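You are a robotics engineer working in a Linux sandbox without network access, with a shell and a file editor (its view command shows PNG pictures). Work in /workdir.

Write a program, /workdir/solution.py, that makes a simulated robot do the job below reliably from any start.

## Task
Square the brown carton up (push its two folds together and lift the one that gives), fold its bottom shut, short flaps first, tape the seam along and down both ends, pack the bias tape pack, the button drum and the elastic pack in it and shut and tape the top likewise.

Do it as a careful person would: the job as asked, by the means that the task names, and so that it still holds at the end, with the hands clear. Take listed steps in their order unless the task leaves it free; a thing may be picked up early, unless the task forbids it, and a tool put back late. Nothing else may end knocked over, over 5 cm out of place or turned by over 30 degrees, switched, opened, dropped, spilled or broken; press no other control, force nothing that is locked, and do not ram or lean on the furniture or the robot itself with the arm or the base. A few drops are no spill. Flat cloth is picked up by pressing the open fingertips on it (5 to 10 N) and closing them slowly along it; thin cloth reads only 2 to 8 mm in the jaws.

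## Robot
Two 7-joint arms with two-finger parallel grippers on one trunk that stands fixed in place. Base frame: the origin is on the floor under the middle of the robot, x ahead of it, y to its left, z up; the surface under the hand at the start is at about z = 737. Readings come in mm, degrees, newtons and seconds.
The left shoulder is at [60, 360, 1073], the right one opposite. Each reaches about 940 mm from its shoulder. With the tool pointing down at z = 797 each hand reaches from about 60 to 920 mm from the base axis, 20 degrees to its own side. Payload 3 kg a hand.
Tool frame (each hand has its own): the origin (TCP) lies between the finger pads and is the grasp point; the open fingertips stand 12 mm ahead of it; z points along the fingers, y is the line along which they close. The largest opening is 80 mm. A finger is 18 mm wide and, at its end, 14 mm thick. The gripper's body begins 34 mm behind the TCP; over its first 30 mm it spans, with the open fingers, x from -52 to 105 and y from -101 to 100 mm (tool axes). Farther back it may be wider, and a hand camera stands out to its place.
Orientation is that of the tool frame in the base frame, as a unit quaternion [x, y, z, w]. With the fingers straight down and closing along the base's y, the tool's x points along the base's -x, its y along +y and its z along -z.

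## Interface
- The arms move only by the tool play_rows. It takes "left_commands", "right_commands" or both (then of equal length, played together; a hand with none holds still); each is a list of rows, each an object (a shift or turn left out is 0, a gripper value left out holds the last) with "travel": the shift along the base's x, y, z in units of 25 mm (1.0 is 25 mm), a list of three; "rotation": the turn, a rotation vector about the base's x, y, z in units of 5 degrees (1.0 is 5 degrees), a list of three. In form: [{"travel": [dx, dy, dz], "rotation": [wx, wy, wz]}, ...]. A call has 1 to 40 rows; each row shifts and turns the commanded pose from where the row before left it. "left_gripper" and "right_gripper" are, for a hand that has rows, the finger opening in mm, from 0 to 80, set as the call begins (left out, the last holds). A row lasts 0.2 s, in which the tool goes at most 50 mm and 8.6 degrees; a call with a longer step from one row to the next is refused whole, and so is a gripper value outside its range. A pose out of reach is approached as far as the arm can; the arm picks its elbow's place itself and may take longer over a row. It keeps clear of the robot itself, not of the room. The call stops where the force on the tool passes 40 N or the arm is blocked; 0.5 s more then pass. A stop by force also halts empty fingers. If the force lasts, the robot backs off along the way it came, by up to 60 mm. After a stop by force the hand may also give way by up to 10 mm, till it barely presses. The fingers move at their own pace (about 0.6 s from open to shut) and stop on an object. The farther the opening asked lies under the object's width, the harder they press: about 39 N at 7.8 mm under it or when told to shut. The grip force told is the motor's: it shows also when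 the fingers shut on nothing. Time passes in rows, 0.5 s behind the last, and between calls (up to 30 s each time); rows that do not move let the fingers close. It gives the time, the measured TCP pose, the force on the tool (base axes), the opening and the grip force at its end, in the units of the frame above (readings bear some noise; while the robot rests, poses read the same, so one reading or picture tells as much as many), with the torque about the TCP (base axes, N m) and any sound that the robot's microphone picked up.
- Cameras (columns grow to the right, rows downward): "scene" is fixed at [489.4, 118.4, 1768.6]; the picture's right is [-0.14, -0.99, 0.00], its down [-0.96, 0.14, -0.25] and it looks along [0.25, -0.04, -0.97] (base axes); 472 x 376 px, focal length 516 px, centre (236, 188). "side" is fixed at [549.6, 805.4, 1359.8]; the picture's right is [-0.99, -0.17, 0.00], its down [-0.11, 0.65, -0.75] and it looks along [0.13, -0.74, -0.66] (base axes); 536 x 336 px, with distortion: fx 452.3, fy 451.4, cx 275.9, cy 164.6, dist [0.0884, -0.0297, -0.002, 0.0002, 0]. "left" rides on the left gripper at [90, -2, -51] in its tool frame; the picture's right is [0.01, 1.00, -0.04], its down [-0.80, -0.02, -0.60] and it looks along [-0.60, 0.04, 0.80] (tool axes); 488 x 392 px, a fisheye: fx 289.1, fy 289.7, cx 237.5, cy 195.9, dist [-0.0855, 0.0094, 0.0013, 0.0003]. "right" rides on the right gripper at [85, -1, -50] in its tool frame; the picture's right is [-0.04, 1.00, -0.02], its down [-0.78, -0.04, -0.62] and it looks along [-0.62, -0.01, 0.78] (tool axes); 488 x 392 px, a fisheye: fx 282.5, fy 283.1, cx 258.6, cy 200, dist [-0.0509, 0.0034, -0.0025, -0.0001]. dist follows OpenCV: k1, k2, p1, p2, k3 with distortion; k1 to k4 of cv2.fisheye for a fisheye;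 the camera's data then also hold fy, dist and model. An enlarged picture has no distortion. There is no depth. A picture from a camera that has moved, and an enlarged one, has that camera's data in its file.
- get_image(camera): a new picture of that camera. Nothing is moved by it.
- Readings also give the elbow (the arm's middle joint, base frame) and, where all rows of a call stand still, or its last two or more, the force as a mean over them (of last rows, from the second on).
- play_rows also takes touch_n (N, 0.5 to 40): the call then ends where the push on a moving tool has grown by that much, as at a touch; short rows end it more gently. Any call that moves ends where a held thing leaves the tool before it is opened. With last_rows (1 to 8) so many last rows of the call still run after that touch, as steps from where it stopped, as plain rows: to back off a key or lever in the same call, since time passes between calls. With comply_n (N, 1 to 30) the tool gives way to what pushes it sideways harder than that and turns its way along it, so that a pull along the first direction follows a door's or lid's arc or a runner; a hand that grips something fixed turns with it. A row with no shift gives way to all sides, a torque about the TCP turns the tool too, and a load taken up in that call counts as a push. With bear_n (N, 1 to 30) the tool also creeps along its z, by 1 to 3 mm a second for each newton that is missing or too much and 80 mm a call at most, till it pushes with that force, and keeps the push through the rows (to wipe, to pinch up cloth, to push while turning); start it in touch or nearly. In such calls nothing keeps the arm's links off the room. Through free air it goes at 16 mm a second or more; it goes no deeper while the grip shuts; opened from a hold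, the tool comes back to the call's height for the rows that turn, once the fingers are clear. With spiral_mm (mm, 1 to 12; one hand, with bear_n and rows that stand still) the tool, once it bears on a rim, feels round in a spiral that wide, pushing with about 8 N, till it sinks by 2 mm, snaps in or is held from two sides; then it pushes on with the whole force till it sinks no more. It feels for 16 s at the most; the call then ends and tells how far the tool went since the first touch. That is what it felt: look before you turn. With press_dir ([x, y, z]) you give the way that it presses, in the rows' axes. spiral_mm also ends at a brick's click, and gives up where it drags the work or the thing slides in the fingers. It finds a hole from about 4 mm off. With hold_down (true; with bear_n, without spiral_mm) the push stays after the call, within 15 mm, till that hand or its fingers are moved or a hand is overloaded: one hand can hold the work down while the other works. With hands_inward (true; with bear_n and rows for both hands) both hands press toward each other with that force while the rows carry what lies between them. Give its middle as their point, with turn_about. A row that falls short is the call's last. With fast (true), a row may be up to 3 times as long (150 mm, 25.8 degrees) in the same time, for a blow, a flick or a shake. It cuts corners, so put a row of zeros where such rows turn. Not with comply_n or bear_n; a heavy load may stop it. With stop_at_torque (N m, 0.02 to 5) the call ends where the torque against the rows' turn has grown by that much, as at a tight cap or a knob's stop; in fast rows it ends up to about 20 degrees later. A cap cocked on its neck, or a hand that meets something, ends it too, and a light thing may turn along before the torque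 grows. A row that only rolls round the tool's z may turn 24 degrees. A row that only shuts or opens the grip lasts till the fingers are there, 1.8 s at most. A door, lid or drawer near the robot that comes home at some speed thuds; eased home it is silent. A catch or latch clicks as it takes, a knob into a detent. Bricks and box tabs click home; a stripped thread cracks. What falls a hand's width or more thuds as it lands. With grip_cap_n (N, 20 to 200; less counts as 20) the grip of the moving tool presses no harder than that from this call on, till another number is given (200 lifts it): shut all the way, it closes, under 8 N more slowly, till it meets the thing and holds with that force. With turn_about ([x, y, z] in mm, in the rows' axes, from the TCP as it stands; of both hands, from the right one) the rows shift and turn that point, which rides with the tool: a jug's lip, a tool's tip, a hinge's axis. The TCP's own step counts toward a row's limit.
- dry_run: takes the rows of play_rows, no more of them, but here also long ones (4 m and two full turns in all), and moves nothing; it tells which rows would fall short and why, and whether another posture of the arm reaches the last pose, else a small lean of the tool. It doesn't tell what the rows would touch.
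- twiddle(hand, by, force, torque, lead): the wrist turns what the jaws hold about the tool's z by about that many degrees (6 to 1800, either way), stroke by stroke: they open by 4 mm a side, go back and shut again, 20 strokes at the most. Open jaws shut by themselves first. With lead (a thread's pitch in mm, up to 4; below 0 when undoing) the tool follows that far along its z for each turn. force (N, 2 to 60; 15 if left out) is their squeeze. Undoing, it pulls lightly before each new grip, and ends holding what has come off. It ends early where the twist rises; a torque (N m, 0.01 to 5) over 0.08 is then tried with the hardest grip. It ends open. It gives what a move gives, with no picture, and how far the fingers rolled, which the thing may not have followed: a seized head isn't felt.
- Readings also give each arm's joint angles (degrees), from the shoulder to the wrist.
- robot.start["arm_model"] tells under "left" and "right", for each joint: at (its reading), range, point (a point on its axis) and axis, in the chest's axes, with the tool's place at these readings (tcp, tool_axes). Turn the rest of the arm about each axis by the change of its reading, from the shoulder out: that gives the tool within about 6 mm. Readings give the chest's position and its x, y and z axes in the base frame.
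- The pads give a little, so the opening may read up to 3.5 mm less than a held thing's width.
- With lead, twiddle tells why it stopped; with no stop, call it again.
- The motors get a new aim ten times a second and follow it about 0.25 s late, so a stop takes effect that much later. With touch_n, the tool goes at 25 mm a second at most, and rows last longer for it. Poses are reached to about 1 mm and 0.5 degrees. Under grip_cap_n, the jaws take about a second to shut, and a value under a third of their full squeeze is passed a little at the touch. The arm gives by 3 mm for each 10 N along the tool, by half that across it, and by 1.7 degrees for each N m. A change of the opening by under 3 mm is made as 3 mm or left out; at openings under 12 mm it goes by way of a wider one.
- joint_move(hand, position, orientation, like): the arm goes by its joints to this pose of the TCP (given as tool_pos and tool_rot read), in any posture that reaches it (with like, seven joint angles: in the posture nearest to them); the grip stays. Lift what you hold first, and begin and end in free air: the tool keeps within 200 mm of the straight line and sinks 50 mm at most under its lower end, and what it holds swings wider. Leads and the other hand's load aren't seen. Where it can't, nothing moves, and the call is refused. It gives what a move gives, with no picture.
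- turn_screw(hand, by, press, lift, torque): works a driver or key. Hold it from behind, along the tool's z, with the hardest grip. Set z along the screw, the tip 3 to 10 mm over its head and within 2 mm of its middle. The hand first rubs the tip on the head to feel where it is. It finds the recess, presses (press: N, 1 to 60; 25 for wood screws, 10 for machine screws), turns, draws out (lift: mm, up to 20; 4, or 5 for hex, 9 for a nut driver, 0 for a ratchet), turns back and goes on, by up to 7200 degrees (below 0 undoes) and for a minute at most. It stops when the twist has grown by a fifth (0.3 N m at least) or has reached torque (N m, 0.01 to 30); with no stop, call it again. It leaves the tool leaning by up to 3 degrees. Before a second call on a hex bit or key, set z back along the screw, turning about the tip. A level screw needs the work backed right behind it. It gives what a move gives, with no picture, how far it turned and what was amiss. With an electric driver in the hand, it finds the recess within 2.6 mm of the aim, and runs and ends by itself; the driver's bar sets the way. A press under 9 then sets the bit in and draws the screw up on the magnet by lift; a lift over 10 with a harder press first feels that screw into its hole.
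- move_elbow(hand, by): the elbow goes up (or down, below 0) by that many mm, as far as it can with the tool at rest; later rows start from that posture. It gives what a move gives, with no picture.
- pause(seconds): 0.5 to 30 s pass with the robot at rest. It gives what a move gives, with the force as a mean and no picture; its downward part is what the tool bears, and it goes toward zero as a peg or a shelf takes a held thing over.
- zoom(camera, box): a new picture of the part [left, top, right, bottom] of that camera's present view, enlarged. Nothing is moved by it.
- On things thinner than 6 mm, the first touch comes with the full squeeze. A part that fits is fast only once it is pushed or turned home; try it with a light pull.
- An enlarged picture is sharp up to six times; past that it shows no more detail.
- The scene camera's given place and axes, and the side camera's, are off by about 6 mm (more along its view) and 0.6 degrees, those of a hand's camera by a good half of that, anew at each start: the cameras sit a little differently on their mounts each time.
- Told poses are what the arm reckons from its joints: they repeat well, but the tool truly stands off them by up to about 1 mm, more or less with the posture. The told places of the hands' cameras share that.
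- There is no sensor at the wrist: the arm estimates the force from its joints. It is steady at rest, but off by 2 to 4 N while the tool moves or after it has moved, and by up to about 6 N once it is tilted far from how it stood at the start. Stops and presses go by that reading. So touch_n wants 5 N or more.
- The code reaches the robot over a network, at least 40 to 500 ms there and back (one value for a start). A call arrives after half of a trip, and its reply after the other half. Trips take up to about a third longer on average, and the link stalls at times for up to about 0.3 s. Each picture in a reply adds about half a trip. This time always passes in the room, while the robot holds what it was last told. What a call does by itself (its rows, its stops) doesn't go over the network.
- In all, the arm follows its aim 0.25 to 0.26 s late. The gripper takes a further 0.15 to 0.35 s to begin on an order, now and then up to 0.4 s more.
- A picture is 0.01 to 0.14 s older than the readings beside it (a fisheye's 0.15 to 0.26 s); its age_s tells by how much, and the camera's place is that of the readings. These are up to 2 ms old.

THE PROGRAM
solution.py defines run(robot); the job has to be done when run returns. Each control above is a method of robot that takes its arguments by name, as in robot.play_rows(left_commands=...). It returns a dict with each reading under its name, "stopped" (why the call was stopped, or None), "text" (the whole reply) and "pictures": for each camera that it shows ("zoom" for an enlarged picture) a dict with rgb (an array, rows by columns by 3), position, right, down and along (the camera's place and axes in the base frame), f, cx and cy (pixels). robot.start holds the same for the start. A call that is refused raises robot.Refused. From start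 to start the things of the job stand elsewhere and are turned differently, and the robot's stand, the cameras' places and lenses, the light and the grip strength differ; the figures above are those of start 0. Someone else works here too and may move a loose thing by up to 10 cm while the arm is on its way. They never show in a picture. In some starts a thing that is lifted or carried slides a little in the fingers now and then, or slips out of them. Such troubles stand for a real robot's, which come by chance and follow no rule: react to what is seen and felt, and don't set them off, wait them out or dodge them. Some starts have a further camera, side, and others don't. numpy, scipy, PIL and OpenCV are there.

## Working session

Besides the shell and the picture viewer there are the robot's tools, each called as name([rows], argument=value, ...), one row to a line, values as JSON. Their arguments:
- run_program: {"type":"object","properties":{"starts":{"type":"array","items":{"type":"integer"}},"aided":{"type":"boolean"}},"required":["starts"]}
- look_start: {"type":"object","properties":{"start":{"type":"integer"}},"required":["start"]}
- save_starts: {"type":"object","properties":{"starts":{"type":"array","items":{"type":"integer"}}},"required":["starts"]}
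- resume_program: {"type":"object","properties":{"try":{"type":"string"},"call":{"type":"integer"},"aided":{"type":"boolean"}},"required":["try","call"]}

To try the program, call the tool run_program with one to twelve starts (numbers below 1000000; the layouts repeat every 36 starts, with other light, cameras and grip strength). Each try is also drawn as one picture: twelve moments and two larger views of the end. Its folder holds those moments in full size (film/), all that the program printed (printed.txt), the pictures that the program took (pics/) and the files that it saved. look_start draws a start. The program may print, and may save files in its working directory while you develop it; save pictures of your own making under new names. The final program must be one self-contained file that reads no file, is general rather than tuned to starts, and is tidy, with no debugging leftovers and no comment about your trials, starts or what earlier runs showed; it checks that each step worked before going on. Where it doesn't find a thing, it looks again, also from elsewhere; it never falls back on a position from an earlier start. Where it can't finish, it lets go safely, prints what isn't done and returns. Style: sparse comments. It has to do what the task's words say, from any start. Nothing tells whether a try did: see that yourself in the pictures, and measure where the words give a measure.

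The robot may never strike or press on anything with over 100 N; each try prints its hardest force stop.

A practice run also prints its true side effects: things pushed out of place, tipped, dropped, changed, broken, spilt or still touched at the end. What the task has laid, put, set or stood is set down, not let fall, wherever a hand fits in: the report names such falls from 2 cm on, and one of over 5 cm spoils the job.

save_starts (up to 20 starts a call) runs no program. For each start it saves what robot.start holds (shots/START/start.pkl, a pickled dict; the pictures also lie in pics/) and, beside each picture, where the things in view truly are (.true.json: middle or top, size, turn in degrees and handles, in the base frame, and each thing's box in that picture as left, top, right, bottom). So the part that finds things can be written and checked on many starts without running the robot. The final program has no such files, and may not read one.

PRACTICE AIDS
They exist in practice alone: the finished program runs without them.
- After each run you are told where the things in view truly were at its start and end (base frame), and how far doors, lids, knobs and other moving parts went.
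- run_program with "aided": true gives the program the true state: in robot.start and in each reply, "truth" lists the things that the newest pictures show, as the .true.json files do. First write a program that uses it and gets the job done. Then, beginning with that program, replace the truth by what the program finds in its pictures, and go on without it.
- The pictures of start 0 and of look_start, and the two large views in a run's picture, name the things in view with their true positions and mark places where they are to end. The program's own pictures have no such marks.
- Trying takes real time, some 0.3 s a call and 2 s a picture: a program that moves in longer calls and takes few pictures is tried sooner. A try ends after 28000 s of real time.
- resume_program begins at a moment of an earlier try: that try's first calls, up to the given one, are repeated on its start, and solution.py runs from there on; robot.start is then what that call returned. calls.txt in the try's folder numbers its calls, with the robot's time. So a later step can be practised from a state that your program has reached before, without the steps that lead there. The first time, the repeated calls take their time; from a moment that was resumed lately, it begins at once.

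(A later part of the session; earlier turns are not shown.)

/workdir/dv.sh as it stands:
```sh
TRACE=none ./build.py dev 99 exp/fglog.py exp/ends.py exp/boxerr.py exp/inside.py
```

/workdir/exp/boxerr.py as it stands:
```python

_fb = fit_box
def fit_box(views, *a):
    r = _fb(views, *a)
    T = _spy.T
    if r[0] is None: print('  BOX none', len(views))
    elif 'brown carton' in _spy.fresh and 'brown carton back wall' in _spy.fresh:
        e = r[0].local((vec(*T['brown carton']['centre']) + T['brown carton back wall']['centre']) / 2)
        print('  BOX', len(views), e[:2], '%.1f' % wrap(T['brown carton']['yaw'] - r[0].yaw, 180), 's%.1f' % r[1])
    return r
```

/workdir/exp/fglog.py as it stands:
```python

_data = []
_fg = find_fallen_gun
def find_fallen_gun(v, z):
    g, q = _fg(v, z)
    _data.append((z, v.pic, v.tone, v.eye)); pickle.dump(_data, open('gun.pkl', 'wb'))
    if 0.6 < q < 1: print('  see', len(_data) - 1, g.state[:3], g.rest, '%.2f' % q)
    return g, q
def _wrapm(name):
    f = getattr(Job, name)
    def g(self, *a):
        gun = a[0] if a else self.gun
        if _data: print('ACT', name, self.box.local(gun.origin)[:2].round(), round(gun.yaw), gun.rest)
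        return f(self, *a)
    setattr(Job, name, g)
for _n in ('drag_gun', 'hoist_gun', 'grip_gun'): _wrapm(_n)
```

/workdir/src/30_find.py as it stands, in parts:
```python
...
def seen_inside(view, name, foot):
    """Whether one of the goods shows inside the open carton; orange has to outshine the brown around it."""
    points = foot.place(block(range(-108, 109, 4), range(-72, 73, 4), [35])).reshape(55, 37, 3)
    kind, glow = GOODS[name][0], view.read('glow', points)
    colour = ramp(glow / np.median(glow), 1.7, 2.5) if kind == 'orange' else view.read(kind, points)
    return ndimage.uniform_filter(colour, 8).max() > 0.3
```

```bash
cd /workdir && sed -i 's/uniform_filter(colour, 8).max() > 0.3/uniform_filter(colour, 8).max() > 0.14/' src/30_find.py && echo 'TRACE=none ./build.py dev 99 exp/fglog.py exp/ends.py exp/boxerr.py' > dv.sh && bash dv.sh && cat exp/ends.py && head -c 600 mock.py && (timeout 300 python3 mock.py 2>&1 | tail -5)
```

```text
Mon Jan  4 21:40:20 2027

def extra(job):
    from PIL import Image
    rig, box = job.rig, job.box
    out = []
    rig.swing('left', (box(190, 0, 160), down(box.yaw - 180)))
    rig.move('left', (box(190, 0, 50), down(box.yaw - 180)))
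    out.append(rig.look('left').pic['rgb'])
    rig.move('left', (box(190, 250, 200), down(box.yaw - 140)))
    rig.swing('right', (box(-165, 0, 160), down(box.yaw)))
    rig.move('right', (box(-165, 0, 50), down(box.yaw)))
    out.append(rig.look('right').pic['rgb'])
    Image.fromarray(np.hstack([np.asarray(o)[70:330, 130:380] for o in out])).save('ends.png')
"""Kinematic dry run of the whole job with ideal vision. mock.py lay(x,y,yaw) fold(x,y) tape(x,y)"""
import sys,pickle,subprocess,types,glob,numpy as np
import kin
exec('\n\n'.join(open(f).read() for f in sorted(glob.glob('/workdir/src/*.py'))))
np.set_printoptions(precision=0,suppress=True,linewidth=200)
import os; YAW=float(os.environ.get("YAW",14))
S=pickle.load(open('shots/0/start.pkl','rb'))
class Mock:
    class Refused(Exception): pass
    def __init__(s):
        s.start=S; s.q={h:np.array(S[h+'_joint angles']) for h in HANDS}; s.c={h:kin.fk(h,s.q[h])[:2] for h in HANDS}; s.w={h:80 for  File "<string>", line 665, in insist
  File "<string>", line 1337, in <lambda>
  File "<string>", line 1315, in run_gun
  File "<string>", line 1103, in fetch_gun
AttributeError: 'Bench' object has no attribute 'free'
```

run_program(starts=[66,61,71,74,70,103,83,112,101,85,79,91], aided=true)

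```text
start 66: the program ran to its end; ended at 851 s after 361 calls; force stops 0; side effects: none; picture: runs/092_start66/film.png
truly, at the start (base frame, mm): brown carton middle [697.0, 199.0, 747.0], turned -103.0 degrees; bias tape pack middle [670.0, -254.0, 771.0], turned -35.0 degrees; brown carton inside top [653.0, 209.0, 824.0], turned -103.0 degrees; button drum middle [598.0, -179.0, 771.0], turned 90.0 degrees; elastic pack middle [730.0, -205.0, 770.0], turned 116.0 degrees; brown carton left bottom flap middle [622.0, 252.0, 754.0], turned to 0.0 degrees (shut 90.0, open 0.0); brown carton front bottom flap middle [610.0, 219.0, 747.0], turned to 0.0 degrees (shut 90.0, open 0.0); order board middle [678.0, -231.0, 751.0], turned -85.0 degrees; brown carton back bottom flap middle [577.0, 73.0, 756.0], turned to 0.0 degrees (shut 90.0, open 0.0); brown carton left wall middle [705.0, 233.0, 754.0], turned to 2.0 degrees (shut 90.0, open 0.0); brown carton right bottom flap middle [573.0, 37.0, 750.0], turned to -0.0 degrees (shut 90.0, open 0.0); brown carton back wall middle [663.0, 53.0, 756.0], turned to 178.0 degrees (shut 90.0, open 0.0); brown carton right wall middle [656.0, 18.0, 750.0], turned to 2.0 degrees (shut 90.0, open 0.0); small yellow t-shirt middle [672.0, -466.0, 798.0], its own corners (two of the hem, then the upper outer ends) [[678.0, -545.0, 767.0], [668.0, -473.0, 767.0], [769.0, -415.0, 767.0], [596.0, -522.0, 767.0]], the middle of its top edge [693.0, -381.0, 771.0], 20% lying open; brown carton left top flap middle [787.0, 214.0, 754.0], turned to 0.0 degrees (shut 90.0, open 0.0); brown carton front top flap middle [783.0, 179.0, 747.0], turned to 0.0 degrees (shut 90.0, open 0.0)
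truly, at the end (base frame, mm): brown carton middle [407.0, -18.0, 798.0], turned -166.0 degrees; bias tape pack middle [395.0, 33.0, 764.0], turned -75.0 degrees; brown carton inside top [388.0, 56.0, 753.0], turned -166.0 degrees; elastic pack middle [390.0, 35.0, 794.0], turned -75.0 degrees; brown carton right top flap middle [313.0, 39.0, 845.0], turned to 89.9 degrees (shut 90.0, open 0.0); brown carton right wall middle [277.0, 29.0, 798.0], turned to 87.5 degrees (shut 90.0, open 0.0); brown carton back top flap middle [373.0, 92.0, 848.0], turned to 90.2 degrees (shut 90.0, open 0.0); brown carton front top flap middle [398.0, 19.0, 848.0], turned to 90.2 degrees (shut 90.0, open 0.0); brown carton back wall middle [364.0, 129.0, 798.0], turned to 92.5 degrees (shut 90.0, open 0.0); brown carton back bottom flap middle [373.0, 92.0, 747.0], turned to 90.0 degrees (shut 90.0, open 0.0); brown carton front bottom flap middle [398.0, 19.0, 747.0], turned to 90.0 degrees (shut 90.0, open 0.0); brown carton left top flap middle [457.0, 71.0, 845.0], turned to 89.9 degrees (shut 90.0, open 0.0); brown carton left bottom flap middle [457.0, 71.0, 751.0], turned to 89.7 degrees (shut 90.0, open 0.0); brown carton left wall middle [494.0, 82.0, 798.0], turned to 87.5 degrees (shut 90.0, open 0.0); red tape gun middle [805.0, 424.0, 774.0], turned -3.0 degrees
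truly, parts that move: brown carton left bottom flap turns from 90 (shut) to 0 (open) degrees: 0 at the start, 0 to 99.8 on the way, 89.7 at the end; brown carton front bottom flap turns from 90 (shut) to 0 (open) degrees: 0 at the start, -0.3 to 90.3 on the way, 90 at the end; brown carton back bottom flap turns from 90 (shut) to 0 (open) degrees: 0 at the start, 0 to 90.3 on the way, 90 at the end; brown carton left wall turns from 90 (shut) to 0 (open) degrees: 2 at the start, 2 to 91.9 on the way, 87.5 at the end; brown carton right bottom flap turns from 90 (shut) to 0 (open) degrees: -0 at the start, -0 to 90 on the way, 89.7 at the end; brown carton back wall turns from 90 (shut) to 0 (open) degrees: 178 at the start, 88.2 to 178 on the way, 92.5 at the end; brown carton right wall turns from 90 (shut) to 0 (open) degrees: 2 at the start, 2 to 91.9 on the way, 87.5 at the end; brown carton left top flap turns from 90 (shut) to 0 (open) degrees: 0 at the start, 0 to 90.5 on the way, 89.9 at the end

start 61: the program ran to its end; ended at 212 s after 102 calls; force stops 0; side effects: post carton front bottom is still touched; picture: runs/092_start61/film.png
truly, at the start (base frame, mm): bias tape pack middle [564.0, -368.0, 759.0], turned -125.0 degrees; brown carton inside top [608.0, 36.0, 810.0], turned -176.0 degrees; button drum middle [524.0, -283.0, 760.0], turned -93.0 degrees; elastic pack middle [632.0, -306.0, 758.0], turned 22.0 degrees; order board middle [563.0, -326.0, 738.0], turned -105.0 degrees; brown carton back bottom flap middle [455.0, 71.0, 743.0], turned to 0.0 degrees (shut 90.0, open 0.0); small yellow t-shirt middle [555.0, -570.0, 784.0], its own corners (two of the hem, then the upper outer ends) [[542.0, -649.0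, 753.0], [550.0, -576.0, 753.0], [662.0, -544.0, 753.0], [468.0, -607.0, 753.0]], the middle of its top edge [596.0, -493.0, 757.0], 21% lying open; brown carton front bottom flap middle [605.0, 80.0, 734.0], turned to 0.0 degrees (shut 90.0, open 0.0); brown carton left bottom flap middle [640.0, 79.0, 740.0], turned to 0.0 degrees (shut 90.0, open 0.0); brown carton back wall middle [461.0, -18.0, 743.0], turned to 178.0 degrees (shut 90.0, open 0.0); dark willow basket middle [563.0, -575.0, 769.0], turned -13.0 degrees; brown carton left wall middle [646.0, -6.0, 740.0], turned to 2.0 degrees (shut 90.0, open 0.0); red tape gun middle [655.0, 319.0, 761.0], turned 0.0 degrees; brown carton back top flap middle [467.0, -107.0, 743.0], turned to 0.0 degrees (shut 90.0, open 0.0); brown carton right top flap middle [431.0, -105.0, 736.0], turned to -0.0 degrees (shut 90.0, open 0.0); brown carton front top flap middle [616.0, -97.0, 734.0], turned to 0.0 degrees (shut 90.0, open 0.0)
truly, at the end (base frame, mm): brown carton middle [565.0, -36.0, 858.0], turned 15.0 degrees; bias tape pack middle [564.0, -368.0, 759.0], turned -125.0 degrees; brown carton inside top [546.0, 39.0, 903.0], turned 15.0 degrees; button drum middle [524.0, -283.0, 760.0], turned -93.0 degrees; elastic pack middle [632.0, -306.0, 758.0], turned 22.0 degrees; brown carton front bottom flap middle [565.0, -36.0, 947.0], turned to -0.1 degrees (shut 90.0, open 0.0); brown carton right bottom flap middle [619.0, 59.0, 906.0], turned to 88.3 degrees (shut 90.0, open 0.0); brown carton back bottom flap middle [538.0, 88.0, 935.0], turned to 46.0 degrees (shut 90.0, open 0.0); brown carton left bottom flap middle [477.0, 19.0, 909.0], turned to 84.8 degrees (shut 90.0, open 0.0); brown carton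 right wall middle [656.0, 68.0, 858.0], turned to 88.0 degrees (shut 90.0, open 0.0); brown carton back wall middle [531.0, 114.0, 858.0], turned to 92.0 degrees (shut 90.0, open 0.0); brown carton left wall middle [440.0, 11.0, 858.0], turned to 88.0 degrees (shut 90.0, open 0.0); brown carton right top flap middle [657.0, 67.0, 773.0], turned to -0.1 degrees (shut 90.0, open 0.0); brown carton front top flap middle [565.0, -36.0, 769.0], turned to -0.5 degrees (shut 90.0, open 0.0); brown carton back top flap middle [531.0, 114.0, 769.0], turned to 1.0 degrees (shut 90.0, open 0.0); brown carton left top flap middle [440.0, 11.0, 773.0], turned to 0.0 degrees (shut 90.0, open 0.0)
truly, parts that move: brown carton back bottom flap turns from 90 (shut) to 0 (open) degrees: 0 at the start, 0 to 90 on the way, 46 at the end; brown carton front bottom flap turns from 90 (shut) to 0 (open) degrees: 0 at the start, -0.2 to 0 on the way, -0.1 at the end; brown carton left bottom flap turns from 90 (shut) to 0 (open) degrees: 0 at the start, 0 to 99.8 on the way, 84.8 at the end; brown carton back wall turns from 90 (shut) to 0 (open) degrees: 178 at the start, 89.4 to 178 on the way, 92 at the end; brown carton left wall turns from 90 (shut) to 0 (open) degrees: 2 at the start, 2 to 90.6 on the way, 88 at the end; brown carton back top flap turns from 90 (shut) to 0 (open) degrees: 0 at the start, -0.7 to 1.3 on the way, 1 at the end; brown carton right top flap turns from 90 (shut) to 0 (open) degrees: -0 at the start, -0.1 to -0 on the way, -0.1 at the end; brown carton front top flap turns from 90 (shut) to 0 (open) degrees: 0 at the start, -1.1 to 3.5 on the way, -0.5 at the end

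start 71: the program ran to its end; ended at 764 s after 369 calls; force stops 0; side effects: none; picture: runs/092_start71/film.png
truly, at the start (base frame, mm): bias tape pack middle [593.0, -146.0, 774.0], turned -47.0 degrees; brown carton inside top [537.0, 236.0, 826.0], turned -130.0 degrees; button drum middle [655.0, -81.0, 776.0], turned -161.0 degrees; elastic pack middle [696.0, -181.0, 773.0], turned 86.0 degrees; order board middle [629.0, -143.0, 753.0], turned -161.0 degrees; brown carton left bottom flap middle [529.0, 289.0, 756.0], turned to 0.0 degrees (shut 90.0, open 0.0); brown carton left wall middle [593.0, 234.0, 756.0], turned to 2.0 degrees (shut 90.0, open 0.0); brown carton front bottom flap middle [503.0, 265.0, 750.0], turned to 0.0 degrees (shut 90.0, open 0.0); brown carton right top flap middle [516.0, 11.0, 752.0], turned to -0.0 degrees (shut 90.0, open 0.0); red tape gun middle [650.0, 494.0, 777.0], turned 16.0 degrees; brown carton back top flap middle [541.0, 35.0, 759.0], turned to 0.0 degrees (shut 90.0, open 0.0); brown carton left top flap middle [658.0, 179.0, 756.0], turned to 0.0 degrees (shut 90.0, open 0.0); small yellow t-shirt middle [639.0, -408.0, 799.0], its own corners (two of the hem, then the upper outer ends) [[663.0, -483.0, 769.0], [637.0, -415.0, 769.0], [723.0, -336.0, 769.0], [578.0, -480.0, 769.0]], the middle of its top edge [641.0, -320.0, 773.0], 20% lying open; brown carton front top flap middle [638.0, 150.0, 750.0], turned to 0.0 degrees (shut 90.0, open 0.0); brown carton right wall middle [451.0, 66.0, 752.0], turned to 2.0 degrees (shut 90.0, open 0.0); brown carton back wall middle [474.0, 93.0, 759.0], turned to 178.0 degrees (shut 90.0, open 0.0)
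truly, at the end (base frame, mm): brown carton middle [406.0, -45.0, 800.0], turned -166.0 degrees; bias tape pack middle [387.0, 5.0, 767.0], turned 106.0 degrees; brown carton inside top [388.0, 30.0, 756.0], turned -166.0 degrees; button drum middle [375.0, 70.0, 769.0], turned 33.0 degrees; brown carton right top flap middle [313.0, 13.0, 847.0], turned to 89.8 degrees (shut 90.0, open 0.0); brown carton right wall middle [276.0, 3.0, 800.0], turned to 87.5 degrees (shut 90.0, open 0.0); brown carton back top flap middle [373.0, 66.0, 851.0], turned to 90.1 degrees (shut 90.0, open 0.0); brown carton front top flap middle [397.0, -8.0, 851.0], turned to 90.1 degrees (shut 90.0, open 0.0); brown carton back wall middle [364.0, 103.0, 800.0], turned to 92.5 degrees (shut 90.0, open 0.0); brown carton back bottom flap middle [373.0, 66.0, 750.0], turned to 90.0 degrees (shut 90.0, open 0.0); brown carton front bottom flap middle [397.0, -8.0, 750.0], turned to 90.0 degrees (shut 90.0, open 0.0); brown carton left top flap middle [457.0, 45.0, 847.0], turned to 89.8 degrees (shut 90.0, open 0.0); brown carton left bottom flap middle [457.0, 45.0, 753.0], turned to 89.7 degrees (shut 90.0, open 0.0); brown carton left wall middle [493.0, 55.0, 800.0], turned to 87.5 degrees (shut 90.0, open 0.0); red tape gun middle [647.0, 493.0, 777.0], turned 16.0 degrees; order board middle [629.0, -143.0, 753.0], turned -161.0 degrees
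truly, parts that move: brown carton left bottom flap turns from 90 (shut) to 0 (open) degrees: 0 at the start, 0 to 99.8 on the way, 89.7 at the end; brown carton left wall turns from 90 (shut) to 0 (open) degrees: 2 at the start, 2 to 91 on the way, 87.5 at the end; brown carton front bottom flap turns from 90 (shut) to 0 (open) degrees: 0 at the start, -0.5 to 90.3 on the way, 90 at the end; brown carton right top flap turns from 90 (shut) to 0 (open) degrees: -0 at the start, -0 to 99.8 on the way, 89.8 at the end; brown carton back top flap turns from 90 (shut) to 0 (open) degrees: 0 at the start, -95.5 to 90.3 on the way, 90.1 at the end; brown carton left top flap turns from 90 (shut) to 0 (open) degrees: 0 at the start, 0 to 90 on the way, 89.8 at the end; brown carton front top flap turns from 90 (shut) to 0 (open) degrees: 0 at the start, -2.7 to 90.2 on the way, 90.1 at the end; brown carton right wall turns from 90 (shut) to 0 (open) degrees: 2 at the start, 2 to 91 on the way, 87.5 at the end

start 74: the program ran to its end; ended at 887 s after 381 calls; force stops 0; side effects: none; picture: runs/092_start74/film.png
truly, at the start (base frame, mm): bias tape pack middle [686.0, -218.0, 756.0], turned -125.0 degrees; brown carton inside top [672.0, 257.0, 809.0], turned -178.0 degrees; button drum middle [629.0, -138.0, 757.0], turned -90.0 degrees; elastic pack middle [716.0, -143.0, 755.0], turned -170.0 degrees; order board middle [679.0, -182.0, 736.0], turned -90.0 degrees; brown carton back bottom flap middle [520.0, 295.0, 741.0], turned to 0.0 degrees (shut 90.0, open 0.0); brown carton back wall middle [524.0, 206.0, 741.0], turned to 178.0 degrees (shut 90.0, open 0.0); brown carton front bottom flap middle [670.0, 301.0, 732.0],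 turned to 0.0 degrees (shut 90.0, open 0.0); brown carton back top flap middle [527.0, 118.0, 741.0], turned to 0.0 degrees (shut 90.0, open 0.0); brown carton left bottom flap middle [705.0, 299.0, 739.0], turned to 0.0 degrees (shut 90.0, open 0.0); small yellow t-shirt middle [721.0, -423.0, 783.0], its own corners (two of the hem, then the upper outer ends) [[725.0, -503.0, 752.0], [717.0, -431.0, 752.0], [819.0, -374.0, 752.0], [644.0, -478.0, 752.0]], the middle of its top edge [744.0, -339.0, 756.0], 21% lying open; brown carton right top flap middle [492.0, 120.0, 735.0], turned to -0.0 degrees (shut 90.0, open 0.0); brown carton left wall middle [708.0, 214.0, 739.0], turned to 2.0 degrees (shut 90.0, open 0.0); red tape gun middle [684.0, 476.0, 759.0], turned 23.0 degrees; dark willow basket middle [730.0, -427.0, 769.0], turned 0.0 degrees; brown carton front top flap middle [677.0, 124.0, 732.0], turned to 0.0 degrees (shut 90.0, open 0.0)
truly, at the end (base frame, mm): brown carton middle [402.0, -17.0, 783.0], turned -167.0 degrees; bias tape pack middle [388.0, 35.0, 748.0], turned 102.0 degrees; brown carton inside top [386.0, 57.0, 738.0], turned -167.0 degrees; elastic pack middle [382.0, 38.0, 775.0], turned -77.0 degrees; brown carton right top flap middle [310.0, 42.0, 830.0], turned to 89.9 degrees (shut 90.0, open 0.0); brown carton right wall middle [273.0, 32.0, 783.0], turned to 87.4 degrees (shut 90.0, open 0.0); brown carton back top flap middle [371.0, 94.0, 833.0], turned to 90.2 degrees (shut 90.0, open 0.0); brown carton front top flap middle [394.0, 20.0, 833.0], turned to 90.2 degrees (shut 90.0, open 0.0); brown carton back wall middle [362.0, 131.0, 783.0], turned to 92.6 degrees (shut 90.0, open 0.0); brown carton back bottom flap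 middle [371.0, 94.0, 732.0], turned to 90.0 degrees (shut 90.0, open 0.0); brown carton front bottom flap middle [394.0, 20.0, 732.0], turned to 90.0 degrees (shut 90.0, open 0.0); brown carton left top flap middle [455.0, 71.0, 830.0], turned to 89.9 degrees (shut 90.0, open 0.0); brown carton left bottom flap middle [455.0, 71.0, 736.0], turned to 89.7 degrees (shut 90.0, open 0.0); brown carton left wall middle [491.0, 81.0, 783.0], turned to 87.4 degrees (shut 90.0, open 0.0); red tape gun middle [684.0, 478.0, 759.0], turned 23.0 degrees
truly, parts that move: brown carton back bottom flap turns from 90 (shut) to 0 (open) degrees: 0 at the start, -0.8 to 90.3 on the way, 90 at the end; brown carton back wall turns from 90 (shut) to 0 (open) degrees: 178 at the start, 90.2 to 178 on the way, 92.6 at the end; brown carton front bottom flap turns from 90 (shut) to 0 (open) degrees: 0 at the start, -0.2 to 90.3 on the way, 90 at the end; brown carton back top flap turns from 90 (shut) to 0 (open) degrees: 0 at the start, -91.3 to 90.3 on the way, 90.2 at the end; brown carton left bottom flap turns from 90 (shut) to 0 (open) degrees: 0 at the start, 0 to 100.1 on the way, 89.7 at the end; brown carton right top flap turns from 90 (shut) to 0 (open) degrees: -0 at the start, -0.1 to 99.5 on the way, 89.9 at the end; brown carton left wall turns from 90 (shut) to 0 (open) degrees: 2 at the start, 2 to 89.9 on the way, 87.4 at the end; brown carton front top flap turns from 90 (shut) to 0 (open) degrees: 0 at the start, -2.7 to 90.3 on the way, 90.2 at the end

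start 70: the program ran to its end; ended at 794 s after 401 calls; force stops 0; side effects: none; picture: runs/092_start70/film.png
truly, at the start (base frame, mm): bias tape pack middle [673.0, -102.0, 775.0], turned -65.0 degrees; brown carton inside top [624.0, 241.0, 827.0], turned -105.0 degrees; button drum middle [702.0, -200.0, 777.0], turned -168.0 degrees; elastic pack middle [616.0, -209.0, 774.0], turned -46.0 degrees; brown carton left bottom flap middle [594.0, 285.0, 757.0], turned to 0.0 degrees (shut 90.0, open 0.0); order board middle [673.0, -150.0, 755.0], turned 91.0 degrees; brown carton front bottom flap middle [581.0, 252.0, 750.0], turned to 0.0 degrees (shut 90.0, open 0.0); brown carton left wall middle [676.0, 264.0, 757.0], turned to 2.0 degrees (shut 90.0, open 0.0); brown carton back bottom flap middle [543.0, 107.0, 760.0], turned to 0.0 degrees (shut 90.0, open 0.0); brown carton right wall middle [620.0, 50.0, 753.0], turned to 2.0 degrees (shut 90.0, open 0.0); brown carton right bottom flap middle [538.0, 72.0, 753.0], turned to -0.0 degrees (shut 90.0, open 0.0); small yellow t-shirt middle [740.0, -381.0, 802.0], its own corners (two of the hem, then the upper outer ends) [[745.0, -460.0, 771.0], [736.0, -388.0, 771.0], [838.0, -332.0, 771.0], [664.0, -437.0, 771.0]], the middle of its top edge [763.0, -297.0, 775.0], 21% lying open; brown carton back wall middle [629.0, 85.0, 760.0], turned to 178.0 degrees (shut 90.0, open 0.0); brown carton right top flap middle [702.0, 29.0, 753.0], turned to -0.0 degrees (shut 90.0, open 0.0); brown carton left top flap middle [758.0, 242.0, 757.0], turned to 0.0 degrees (shut 90.0, open 0.0); brown carton front top flap middle [753.0, 207.0, 750.0], turned to 0.0 degrees (shut 90.0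, open 0.0)
truly, at the end (base frame, mm): brown carton middle [434.0, -9.0, 801.0], turned -167.0 degrees; bias tape pack middle [414.0, 44.0, 767.0], turned 104.0 degrees; button drum middle [400.0, 107.0, 769.0], turned -65.0 degrees; elastic pack middle [417.0, 48.0, 795.0], turned 104.0 degrees; brown carton right top flap middle [342.0, 50.0, 848.0], turned to 89.9 degrees (shut 90.0, open 0.0); brown carton right wall middle [305.0, 40.0, 801.0], turned to 87.5 degrees (shut 90.0, open 0.0); brown carton back top flap middle [402.0, 102.0, 852.0], turned to 90.2 degrees (shut 90.0, open 0.0); brown carton front top flap middle [426.0, 28.0, 852.0], turned to 90.2 degrees (shut 90.0, open 0.0); brown carton back wall middle [394.0, 139.0, 801.0], turned to 92.5 degrees (shut 90.0, open 0.0); brown carton back bottom flap middle [402.0, 102.0, 750.0], turned to 90.0 degrees (shut 90.0, open 0.0); brown carton front bottom flap middle [426.0, 28.0, 750.0], turned to 90.0 degrees (shut 90.0, open 0.0); brown carton left top flap middle [486.0, 80.0, 848.0], turned to 89.9 degrees (shut 90.0, open 0.0); brown carton left bottom flap middle [486.0, 80.0, 754.0], turned to 89.7 degrees (shut 90.0, open 0.0); brown carton left wall middle [523.0, 90.0, 801.0], turned to 87.5 degrees (shut 90.0, open 0.0); red tape gun middle [798.0, 534.0, 778.0], turned 5.0 degrees
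truly, parts that move: brown carton left bottom flap turns from 90 (shut) to 0 (open) degrees: 0 at the start, 0 to 99.8 on the way, 89.7 at the end; brown carton front bottom flap turns from 90 (shut) to 0 (open) degrees: 0 at the start, -0.6 to 90.3 on the way, 90 at the end; brown carton left wall turns from 90 (shut) to 0 (open) degrees: 2 at the start, 2 to 90.7 on the way, 87.5 at the end; brown carton back bottom flap turns from 90 (shut) to 0 (open) degrees: 0 at the start, 0 to 90.3 on the way, 90 at the end; brown carton right wall turns from 90 (shut) to 0 (open) degrees: 2 at the start, 2 to 90.7 on the way, 87.5 at the end; brown carton right bottom flap turns from 90 (shut) to 0 (open) degrees: -0 at the start, -0 to 90.7 on the way, 89.7 at the end; brown carton back wall turns from 90 (shut) to 0 (open) degrees: 178 at the start, 89.3 to 178 on the way, 92.5 at the end; brown carton right top flap turns from 90 (shut) to 0 (open) degrees: -0 at the start, -0 to 99.7 on the way, 89.9 at the end

start 103: the program ran to its end; ended at 893 s after 398 calls; force stops 0; side effects: none; picture: runs/092_start103/film.png
truly, at the start (base frame, mm): bias tape pack middle [682.0, -168.0, 777.0], turned -65.0 degrees; brown carton inside top [719.0, 264.0, 828.0], turned -158.0 degrees; button drum middle [716.0, -51.0, 777.0], turned -135.0 degrees; elastic pack middle [785.0, -120.0, 776.0], turned -49.0 degrees; brown carton back bottom flap middle [564.0, 250.0, 760.0], turned to 0.0 degrees (shut 90.0, open 0.0); brown carton right bottom flap middle [532.0, 233.0, 754.0], turned to -0.0 degrees (shut 90.0, open 0.0); brown carton back wall middle [596.0, 167.0, 760.0], turned to 178.0 degrees (shut 90.0, open 0.0); brown carton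 front bottom flap middle [703.0, 305.0, 751.0], turned to 0.0 degrees (shut 90.0, open 0.0); brown carton right wall middle [564.0, 154.0, 754.0], turned to 2.0 degrees (shut 90.0, open 0.0); brown carton left bottom flap middle [737.0, 315.0, 758.0], turned to 0.0 degrees (shut 90.0, open 0.0); brown carton left wall middle [768.0, 236.0, 758.0], turned to 2.0 degrees (shut 90.0, open 0.0); order board middle [718.0, -119.0, 755.0], turned -135.0 degrees; brown carton back top flap middle [629.0, 85.0, 760.0], turned to 0.0 degrees (shut 90.0, open 0.0); brown carton right top flap middle [595.0, 75.0, 754.0], turned to -0.0 degrees (shut 90.0, open 0.0); brown carton front top flap middle [769.0, 140.0, 751.0], turned to 0.0 degrees (shut 90.0, open 0.0); brown carton left top flap middle [800.0, 157.0, 758.0], turned to 0.0 degrees (shut 90.0, open 0.0)
truly, at the end (base frame, mm): brown carton middle [448.0, -6.0, 802.0], turned -167.0 degrees; bias tape pack middle [430.0, 45.0, 769.0], turned 104.0 degrees; brown carton inside top [430.0, 69.0, 757.0], turned -167.0 degrees; button drum middle [419.0, 109.0, 769.0], turned 58.0 degrees; elastic pack middle [435.0, 45.0, 800.0], turned 104.0 degrees; brown carton right top flap middle [355.0, 54.0, 849.0], turned to 89.9 degrees (shut 90.0, open 0.0); brown carton right wall middle [318.0, 44.0, 802.0], turned to 87.5 degrees (shut 90.0, open 0.0); brown carton right bottom flap middle [355.0, 54.0, 755.0], turned to 89.7 degrees (shut 90.0, open 0.0); brown carton back top flap middle [416.0, 105.0, 852.0], turned to 90.2 degrees (shut 90.0, open 0.0); brown carton front top flap middle [439.0, 32.0, 852.0], turned to 90.3 degrees (shut 90.0, open 0.0); brown carton back wall middle [407.0, 143.0, 802.0], turned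 to 92.5 degrees (shut 90.0, open 0.0); brown carton back bottom flap middle [416.0, 105.0, 751.0], turned to 90.0 degrees (shut 90.0, open 0.0); brown carton front bottom flap middle [439.0, 32.0, 751.0], turned to 90.0 degrees (shut 90.0, open 0.0); brown carton left top flap middle [499.0, 84.0, 849.0], turned to 89.9 degrees (shut 90.0, open 0.0); brown carton left bottom flap middle [499.0, 84.0, 755.0], turned to 89.7 degrees (shut 90.0, open 0.0); brown carton left wall middle [536.0, 94.0, 802.0], turned to 87.5 degrees (shut 90.0, open 0.0)
truly, parts that move: brown carton back bottom flap turns from 90 (shut) to 0 (open) degrees: 0 at the start, 0 to 90.3 on the way, 90 at the end; brown carton right bottom flap turns from 90 (shut) to 0 (open) degrees: -0 at the start, -0 to 91.1 on the way, 89.7 at the end; brown carton back wall turns from 90 (shut) to 0 (open) degrees: 178 at the start, 89.1 to 178 on the way, 92.5 at the end; brown carton front bottom flap turns from 90 (shut) to 0 (open) degrees: 0 at the start, -0.2 to 90.3 on the way, 90 at the end; brown carton right wall turns from 90 (shut) to 0 (open) degrees: 2 at the start, 2 to 90.9 on the way, 87.5 at the end; brown carton left bottom flap turns from 90 (shut) to 0 (open) degrees: 0 at the start, 0 to 99.7 on the way, 89.7 at the end; brown carton left wall turns from 90 (shut) to 0 (open) degrees: 2 at the start, 2 to 90.9 on the way, 87.5 at the end; brown carton back top flap turns from 90 (shut) to 0 (open) degrees: 0 at the start, -92.6 to 90.3 on the way, 90.2 at the end

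start 83: the program ran to its end; ended at 916 s after 377 calls; force stops 0; side effects: none; picture: runs/092_start83/film.png
truly, at the start (base frame, mm): brown carton middle [683.0, 298.0, 747.0], turned -94.0 degrees; bias tape pack middle [836.0, -50.0, 772.0], turned 100.0 degrees; brown carton inside top [638.0, 301.0, 823.0], turned -94.0 degrees; button drum middle [892.0, -105.0, 773.0], turned 38.0 degrees; elastic pack middle [774.0, -104.0, 771.0], turned -64.0 degrees; brown carton left bottom flap middle [601.0, 339.0, 753.0], turned to 0.0 degrees (shut 90.0, open 0.0); brown carton front bottom flap middle [594.0, 304.0, 747.0], turned to 0.0 degrees (shut 90.0, open 0.0); brown carton left wall middle [685.0, 333.0, 753.0], turned to 2.0 degrees (shut 90.0, open 0.0); brown carton back bottom flap middle [583.0, 155.0, 756.0], turned to 0.0 degrees (shut 90.0, open 0.0); brown carton back wall middle [672.0, 148.0, 756.0], turned to 178.0 degrees (shut 90.0, open 0.0); brown carton left top flap middle [770.0, 326.0, 753.0], turned to 0.0 degrees (shut 90.0, open 0.0); red tape gun middle [709.0, 561.0, 774.0], turned 2.0 degrees
truly, at the end (base frame, mm): brown carton middle [437.0, -9.0, 797.0], turned -167.0 degrees; bias tape pack middle [425.0, 46.0, 764.0], turned -77.0 degrees; button drum middle [408.0, 110.0, 765.0], turned 141.0 degrees; elastic pack middle [421.0, 45.0, 794.0], turned 103.0 degrees; brown carton right top flap middle [344.0, 50.0, 844.0], turned to 89.9 degrees (shut 90.0, open 0.0); brown carton right wall middle [307.0, 40.0, 797.0], turned to 87.4 degrees (shut 90.0, open 0.0); brown carton back top flap middle [405.0, 102.0, 848.0], turned to 90.2 degrees (shut 90.0, open 0.0); brown carton front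 top flap middle [428.0, 28.0, 848.0], turned to 90.2 degrees (shut 90.0, open 0.0); brown carton back wall middle [396.0, 139.0, 797.0], turned to 92.6 degrees (shut 90.0, open 0.0); brown carton back bottom flap middle [405.0, 102.0, 747.0], turned to 90.0 degrees (shut 90.0, open 0.0); brown carton front bottom flap middle [428.0, 28.0, 747.0], turned to 90.0 degrees (shut 90.0, open 0.0); brown carton left top flap middle [489.0, 80.0, 844.0], turned to 89.9 degrees (shut 90.0, open 0.0); brown carton left bottom flap middle [489.0, 80.0, 750.0], turned to 89.7 degrees (shut 90.0, open 0.0); brown carton left wall middle [525.0, 90.0, 797.0], turned to 87.4 degrees (shut 90.0, open 0.0); red tape gun middle [708.0, 564.0, 774.0], turned 2.0 degrees
truly, parts that move: brown carton left bottom flap turns from 90 (shut) to 0 (open) degrees: 0 at the start, 0 to 99.8 on the way, 89.7 at the end; brown carton front bottom flap turns from 90 (shut) to 0 (open) degrees: 0 at the start, -0.4 to 90.3 on the way, 90 at the end; brown carton left wall turns from 90 (shut) to 0 (open) degrees: 2 at the start, 2 to 90.4 on the way, 87.4 at the end; brown carton back bottom flap turns from 90 (shut) to 0 (open) degrees: 0 at the start, -0.3 to 90.3 on the way, 90 at the end; brown carton back wall turns from 90 (shut) to 0 (open) degrees: 178 at the start, 89.6 to 178 on the way, 92.6 at the end; brown carton left top flap turns from 90 (shut) to 0 (open) degrees: 0 at the start, 0 to 90.7 on the way, 89.9 at the end; brown carton right wall turns from 90 (shut) to 0 (open) degrees: 2 at the start, 2 to 90.4 on the way, 87.4 at the end; brown carton back top flap turns from 90 (shut) to 0 (open) degrees: 0 at the start, -90.1 to 90.3 on the way, 90.2 at the end

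start 112: the program ran to its end; ended at 828 s after 389 calls; force stops 0; side effects: none; picture: runs/092_start112/film.png
truly, at the start (base frame, mm): brown carton middle [579.0, 228.0, 738.0], turned -94.0 degrees; bias tape pack middle [488.0, -190.0, 762.0], turned -108.0 degrees; brown carton inside top [535.0, 231.0, 814.0], turned -94.0 degrees; button drum middle [576.0, -132.0, 762.0], turned 177.0 degrees; elastic pack middle [565.0, -238.0, 761.0], turned -109.0 degrees; order board middle [527.0, -178.0, 741.0], turned 177.0 degrees; brown carton right wall middle [565.0, 43.0, 740.0], turned to 2.0 degrees (shut 90.0, open 0.0); brown carton right bottom flap middle [481.0, 50.0, 740.0], turned to -0.0 degrees (shut 90.0, open 0.0); brown carton back wall middle [568.0, 79.0, 747.0], turned to 178.0 degrees (shut 90.0, open 0.0); small yellow t-shirt middle [578.0, -444.0, 788.0], its own corners (two of the hem, then the upper outer ends) [[585.0, -523.0, 758.0], [575.0, -451.0, 758.0], [676.0, -393.0, 757.0], [503.0, -500.0, 757.0]], the middle of its top edge [600.0, -359.0, 761.0], 21% lying open; brown carton back bottom flap middle [479.0, 85.0, 747.0], turned to 0.0 degrees (shut 90.0, open 0.0); brown carton back top flap middle [656.0, 72.0, 747.0], turned to 0.0 degrees (shut 90.0, open 0.0); brown carton left bottom flap middle [497.0, 269.0, 744.0], turned to 0.0 degrees (shut 90.0, open 0.0); brown carton front bottom flap middle [490.0, 235.0, 738.0], turned to 0.0 degrees (shut 90.0, open 0.0); dark willow basket middle [588.0, -447.0, 774.0], turned 1.0 degrees; brown carton left wall middle [582.0, 263.0, 744.0], turned to 2.0 degrees (shut 90.0, open 0.0)
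truly, at the end (base frame, mm): brown carton middle [410.0, -17.0, 788.0], turned -167.0 degrees; brown carton inside top [392.0, 58.0, 744.0], turned -167.0 degrees; button drum middle [379.0, 100.0, 755.0], turned 8.0 degrees; elastic pack middle [393.0, 38.0, 783.0], turned 104.0 degrees; brown carton right top flap middle [317.0, 42.0, 835.0], turned to 89.9 degrees (shut 90.0, open 0.0); brown carton right wall middle [280.0, 32.0, 788.0], turned to 87.5 degrees (shut 90.0, open 0.0); brown carton back top flap middle [377.0, 94.0, 839.0], turned to 90.2 degrees (shut 90.0, open 0.0); brown carton front top flap middle [401.0, 21.0, 839.0], turned to 90.2 degrees (shut 90.0, open 0.0); brown carton back wall middle [368.0, 131.0, 788.0], turned to 92.5 degrees (shut 90.0, open 0.0); brown carton back bottom flap middle [377.0, 94.0, 738.0], turned to 90.0 degrees (shut 90.0, open 0.0); brown carton front bottom flap middle [401.0, 21.0, 738.0], turned to 90.0 degrees (shut 90.0, open 0.0); brown carton left top flap middle [461.0, 73.0, 835.0], turned to 89.9 degrees (shut 90.0, open 0.0); brown carton left bottom flap middle [461.0, 73.0, 741.0], turned to 89.7 degrees (shut 90.0, open 0.0); brown carton left wall middle [498.0, 83.0, 788.0], turned to 87.5 degrees (shut 90.0, open 0.0); red tape gun middle [704.0, 434.0, 765.0], turned -3.0 degrees; order board middle [527.0, -178.0, 741.0], turned 177.0 degrees
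truly, parts that move: brown carton right wall turns from 90 (shut) to 0 (open) degrees: 2 at the start, 2 to 91.4 on the way, 87.5 at the end; brown carton right bottom flap turns from 90 (shut) to 0 (open) degrees: -0 at the start, -0 to 90.4 on the way, 89.7 at the end; brown carton back wall turns from 90 (shut) to 0 (open) degrees: 178 at the start, 88.6 to 178 on the way, 92.5 at the end; brown carton back bottom flap turns from 90 (shut) to 0 (open) degrees: 0 at the start, -0.1 to 90.3 on the way, 90 at the end; brown carton back top flap turns from 90 (shut) to 0 (open) degrees: 0 at the start, -94.2 to 90.3 on the way, 90.2 at the end; brown carton left bottom flap turns from 90 (shut) to 0 (open) degrees: 0 at the start, 0 to 99.4 on the way, 89.7 at the end; brown carton front bottom flap turns from 90 (shut) to 0 (open) degrees: 0 at the start, -0.4 to 90.3 on the way, 90 at the end; brown carton left wall turns from 90 (shut) to 0 (open) degrees: 2 at the start, 2 to 91.4 on the way, 87.5 at the end

start 101: the program ran to its end; ended at 884 s after 370 calls; force stops 0; side effects: none; picture: runs/092_start101/film.png
truly, at the start (base frame, mm): bias tape pack middle [681.0, -132.0, 767.0], turned -61.0 degrees; brown carton inside top [580.0, 292.0, 820.0], turned -135.0 degrees; button drum middle [643.0, -51.0, 770.0], turned -107.0 degrees; elastic pack middle [727.0, -73.0, 766.0], turned 141.0 degrees; order board middle [678.0, -104.0, 747.0], turned -107.0 degrees; brown carton back top flap middle [569.0, 91.0, 752.0], turned to 0.0 degrees (shut 90.0, open 0.0); brown carton left bottom flap middle [576.0, 345.0, 749.0], turned to 0.0 degrees (shut 90.0, open 0.0); brown carton front bottom flap middle [549.0, 323.0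, 743.0], turned to 0.0 degrees (shut 90.0, open 0.0); small yellow t-shirt middle [662.0, -356.0, 792.0], its own corners (two of the hem, then the upper outer ends) [[674.0, -434.0, 762.0], [659.0, -363.0, 762.0], [755.0, -297.0, 761.0], [591.0, -418.0, 761.0]], the middle of its top edge [676.0, -270.0, 765.0], 21% lying open; red tape gun middle [565.0, 556.0, 770.0], turned 31.0 degrees; brown carton left wall middle [637.0, 285.0, 749.0], turned to 2.0 degrees (shut 90.0, open 0.0); brown carton right wall middle [481.0, 129.0, 746.0], turned to 2.0 degrees (shut 90.0, open 0.0); brown carton back wall middle [506.0, 154.0, 752.0], turned to 178.0 degrees (shut 90.0, open 0.0); dark willow basket middle [672.0, -358.0, 777.0], turned 6.0 degrees; brown carton back bottom flap middle [443.0, 217.0, 752.0], turned to 0.0 degrees (shut 90.0, open 0.0)
truly, at the end (base frame, mm): brown carton middle [412.0, -3.0, 794.0], turned -167.0 degrees; bias tape pack middle [395.0, 51.0, 759.0], turned 104.0 degrees; brown carton inside top [395.0, 72.0, 749.0], turned -167.0 degrees; button drum middle [380.0, 112.0, 762.0], turned -4.0 degrees; elastic pack middle [397.0, 51.0, 787.0], turned -78.0 degrees; brown carton right top flap middle [320.0, 56.0, 840.0], turned to 89.9 degrees (shut 90.0, open 0.0); brown carton right wall middle [283.0, 46.0, 794.0], turned to 87.5 degrees (shut 90.0, open 0.0); brown carton right bottom flap middle [320.0, 56.0, 747.0], turned to 89.7 degrees (shut 90.0, open 0.0); brown carton back top flap middle [380.0, 108.0, 844.0], turned to 90.2 degrees (shut 90.0, open 0.0); brown carton front top flap middle [404.0, 34.0, 844.0], turned to 90.2 degrees (shut 90.0, open 0.0); brown carton back wall middle [372.0, 145.0, 794.0], turned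 to 92.5 degrees (shut 90.0, open 0.0); brown carton back bottom flap middle [380.0, 108.0, 743.0], turned to 90.0 degrees (shut 90.0, open 0.0); brown carton front bottom flap middle [404.0, 34.0, 743.0], turned to 90.0 degrees (shut 90.0, open 0.0); brown carton left top flap middle [464.0, 86.0, 840.0], turned to 89.9 degrees (shut 90.0, open 0.0); brown carton left bottom flap middle [464.0, 86.0, 747.0], turned to 89.7 degrees (shut 90.0, open 0.0); brown carton left wall middle [501.0, 96.0, 794.0], turned to 87.5 degrees (shut 90.0, open 0.0)
truly, parts that move: brown carton back top flap turns from 90 (shut) to 0 (open) degrees: 0 at the start, -94.9 to 90.3 on the way, 90.2 at the end; brown carton left bottom flap turns from 90 (shut) to 0 (open) degrees: 0 at the start, 0 to 99.6 on the way, 89.7 at the end; brown carton front bottom flap turns from 90 (shut) to 0 (open) degrees: 0 at the start, -0.3 to 90.3 on the way, 90 at the end; brown carton left wall turns from 90 (shut) to 0 (open) degrees: 2 at the start, 2 to 90.7 on the way, 87.5 at the end; brown carton right wall turns from 90 (shut) to 0 (open) degrees: 2 at the start, 2 to 90.7 on the way, 87.5 at the end; brown carton back wall turns from 90 (shut) to 0 (open) degrees: 178 at the start, 89.3 to 178 on the way, 92.5 at the end; brown carton back bottom flap turns from 90 (shut) to 0 (open) degrees: 0 at the start, -0.1 to 90.3 on the way, 90 at the end; brown carton right top flap turns from 90 (shut) to 0 (open) degrees: -0 at the start, -0.1 to 99.7 on the way, 89.9 at the end

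start 85: the program ran to its end; ended at 761 s after 362 calls; force stops 0; side effects: none; picture: runs/092_start85/film.png
truly, at the start (base frame, mm): bias tape pack middle [785.0, -204.0, 771.0], turned -92.0 degrees; brown carton inside top [625.0, 226.0, 823.0], turned -147.0 degrees; button drum middle [714.0, -266.0, 772.0], turned -79.0 degrees; elastic pack middle [693.0, -161.0, 770.0], turned 103.0 degrees; brown carton back bottom flap middle [476.0, 181.0, 756.0], turned to 0.0 degrees (shut 90.0, open 0.0); brown carton right bottom flap middle [448.0, 159.0, 749.0], turned to -0.0 degrees (shut 90.0, open 0.0); brown carton back wall middle [524.0, 107.0, 756.0], turned to 178.0 degrees (shut 90.0, open 0.0); brown carton right wall middle [495.0, 88.0, 749.0], turned to 2.0 degrees (shut 90.0, open 0.0); brown carton front bottom flap middle [601.0, 263.0, 747.0], turned to 0.0 degrees (shut 90.0, open 0.0); brown carton left bottom flap middle [633.0, 279.0, 753.0], turned to 0.0 degrees (shut 90.0, open 0.0); brown carton back top flap middle [573.0, 32.0, 756.0], turned to 0.0 degrees (shut 90.0, open 0.0); brown carton left wall middle [679.0, 208.0, 753.0], turned to 2.0 degrees (shut 90.0, open 0.0); brown carton front top flap middle [698.0, 114.0, 747.0], turned to 0.0 degrees (shut 90.0, open 0.0); brown carton left top flap middle [726.0, 137.0, 753.0], turned to 0.0 degrees (shut 90.0, open 0.0); order board middle [748.0, -200.0, 750.0], turned 17.0 degrees
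truly, at the end (base frame, mm): brown carton middle [412.0, -15.0, 797.0], turned -167.0 degrees; bias tape pack middle [395.0, 37.0, 764.0], turned 104.0 degrees; brown carton inside top [395.0, 60.0, 753.0], turned -167.0 degrees; elastic pack middle [395.0, 40.0, 793.0], turned -75.0 degrees; brown carton right top flap middle [319.0, 44.0, 844.0], turned to 90.0 degrees (shut 90.0, open 0.0); brown carton right wall middle [282.0, 34.0, 797.0], turned to 87.4 degrees (shut 90.0, open 0.0); brown carton right bottom flap middle [319.0, 44.0, 750.0], turned to 89.7 degrees (shut 90.0, open 0.0); brown carton back top flap middle [380.0, 96.0, 848.0], turned to 90.2 degrees (shut 90.0, open 0.0); brown carton front top flap middle [403.0, 22.0, 848.0], turned to 90.3 degrees (shut 90.0, open 0.0); brown carton back wall middle [372.0, 133.0, 797.0], turned to 92.6 degrees (shut 90.0, open 0.0); brown carton back bottom flap middle [380.0, 96.0, 747.0], turned to 90.0 degrees (shut 90.0, open 0.0); brown carton front bottom flap middle [403.0, 22.0, 747.0], turned to 90.0 degrees (shut 90.0, open 0.0); brown carton left top flap middle [464.0, 74.0, 844.0], turned to 89.9 degrees (shut 90.0, open 0.0); brown carton left bottom flap middle [464.0, 74.0, 750.0], turned to 89.7 degrees (shut 90.0, open 0.0); brown carton left wall middle [501.0, 84.0, 797.0], turned to 87.4 degrees (shut 90.0, open 0.0); red tape gun middle [819.0, 427.0, 774.0], turned 1.0 degrees
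truly, parts that move: brown carton back bottom flap turns from 90 (shut) to 0 (open) degrees: 0 at the start, -0.2 to 90.3 on the way, 90 at the end; brown carton right bottom flap turns from 90 (shut) to 0 (open) degrees: -0 at the start, -0 to 90.5 on the way, 89.7 at the end; brown carton back wall turns from 90 (shut) to 0 (open) degrees: 178 at the start, 89.7 to 178 on the way, 92.6 at the end; brown carton right wall turns from 90 (shut) to 0 (open) degrees: 2 at the start, 2 to 90.3 on the way, 87.4 at the end; brown carton front bottom flap turns from 90 (shut) to 0 (open) degrees: 0 at the start, 0 to 90.3 on the way, 90 at the end; brown carton left bottom flap turns from 90 (shut) to 0 (open) degrees: 0 at the start, 0 to 99.6 on the way, 89.7 at the end; brown carton back top flap turns from 90 (shut) to 0 (open) degrees: 0 at the start, -92.2 to 90.3 on the way, 90.2 at the end; brown carton left wall turns from 90 (shut) to 0 (open) degrees: 2 at the start, 2 to 90.3 on the way, 87.4 at the end

start 79: the program ran to its end; ended at 869 s after 361 calls; force stops 0; side effects: none; picture: runs/092_start79/film.png
truly, at the start (base frame, mm): bias tape pack middle [730.0, -165.0, 763.0], turned 12.0 degrees; brown carton inside top [672.0, 253.0, 815.0], turned -105.0 degrees; button drum middle [716.0, -83.0, 763.0], turned -112.0 degrees; elastic pack middle [792.0, -106.0, 762.0], turned 138.0 degrees; brown carton left bottom flap middle [642.0, 297.0, 745.0], turned to 0.0 degrees (shut 90.0, open 0.0); brown carton front bottom flap middle [629.0, 264.0, 738.0], turned to 0.0 degrees (shut 90.0, open 0.0); order board middle [747.0, -138.0, 742.0], turned -112.0 degrees; small yellow t-shirt middle [775.0, -384.0, 789.0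], its own corners (two of the hem, then the upper outer ends) [[777.0, -463.0, 759.0], [770.0, -391.0, 759.0], [874.0, -338.0, 759.0], [696.0, -437.0, 759.0]], the middle of its top edge [800.0, -301.0, 763.0], 21% lying open; brown carton back bottom flap middle [591.0, 120.0, 747.0], turned to 0.0 degrees (shut 90.0, open 0.0); brown carton left wall middle [724.0, 276.0, 745.0], turned to 2.0 degrees (shut 90.0, open 0.0); brown carton right bottom flap middle [586.0, 85.0, 741.0], turned to -0.0 degrees (shut 90.0, open 0.0); dark willow basket middle [784.0, -388.0, 776.0], turned -2.0 degrees; brown carton back wall middle [677.0, 97.0, 747.0], turned to 178.0 degrees (shut 90.0, open 0.0); brown carton right wall middle [668.0, 63.0, 741.0], turned to 2.0 degrees (shut 90.0, open 0.0)
truly, at the end (base frame, mm): brown carton middle [472.0, 0.0, 789.0], turned -167.0 degrees; bias tape pack middle [452.0, 50.0, 755.0], turned 104.0 degrees; button drum middle [437.0, 116.0, 755.0], turned -9.0 degrees; elastic pack middle [453.0, 54.0, 784.0], turned -76.0 degrees; brown carton right top flap middle [379.0, 59.0, 836.0], turned to 89.8 degrees (shut 90.0, open 0.0); brown carton right wall middle [342.0, 49.0, 789.0], turned to 87.5 degrees (shut 90.0, open 0.0); brown carton back top flap middle [439.0, 111.0, 839.0], turned to 90.1 degrees (shut 90.0, open 0.0); brown carton front top flap middle [463.0, 38.0, 839.0], turned to 90.2 degrees (shut 90.0, open 0.0); brown carton back wall middle [430.0, 148.0, 789.0], turned to 92.5 degrees (shut 90.0, open 0.0); brown carton back bottom flap middle [439.0, 111.0, 738.0], turned to 90.0 degrees (shut 90.0, open 0.0); brown carton front bottom flap middle [463.0, 38.0, 738.0], turned to 90.0 degrees (shut 90.0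, open 0.0); brown carton left top flap middle [523.0, 90.0, 836.0], turned to 89.8 degrees (shut 90.0, open 0.0); brown carton left bottom flap middle [523.0, 90.0, 742.0], turned to 89.7 degrees (shut 90.0, open 0.0); brown carton left wall middle [560.0, 100.0, 789.0], turned to 87.5 degrees (shut 90.0, open 0.0); red tape gun middle [793.0, 535.0, 765.0], turned 6.0 degrees
truly, parts that move: brown carton left bottom flap turns from 90 (shut) to 0 (open) degrees: 0 at the start, 0 to 99.8 on the way, 89.7 at the end; brown carton front bottom flap turns from 90 (shut) to 0 (open) degrees: 0 at the start, -0.3 to 90.3 on the way, 90 at the end; brown carton back bottom flap turns from 90 (shut) to 0 (open) degrees: 0 at the start, 0 to 90.3 on the way, 90 at the end; brown carton left wall turns from 90 (shut) to 0 (open) degrees: 2 at the start, 2 to 90.5 on the way, 87.5 at the end; brown carton right bottom flap turns from 90 (shut) to 0 (open) degrees: -0 at the start, -0 to 90.9 on the way, 89.7 at the end; brown carton back wall turns from 90 (shut) to 0 (open) degrees: 178 at the start, 89.5 to 178 on the way, 92.5 at the end; brown carton right wall turns from 90 (shut) to 0 (open) degrees: 2 at the start, 2 to 90.5 on the way, 87.5 at the end; brown carton right top flap turns from 90 (shut) to 0 (open) degrees: -0 at the start, -0 to 99.6 on the way, 89.8 at the end

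start 91: the program ran to its end; ended at 513 s after 243 calls; force stops 0; side effects: post carton front bottom is still touched; tape gun is still touched; picture: runs/092_start91/film.png
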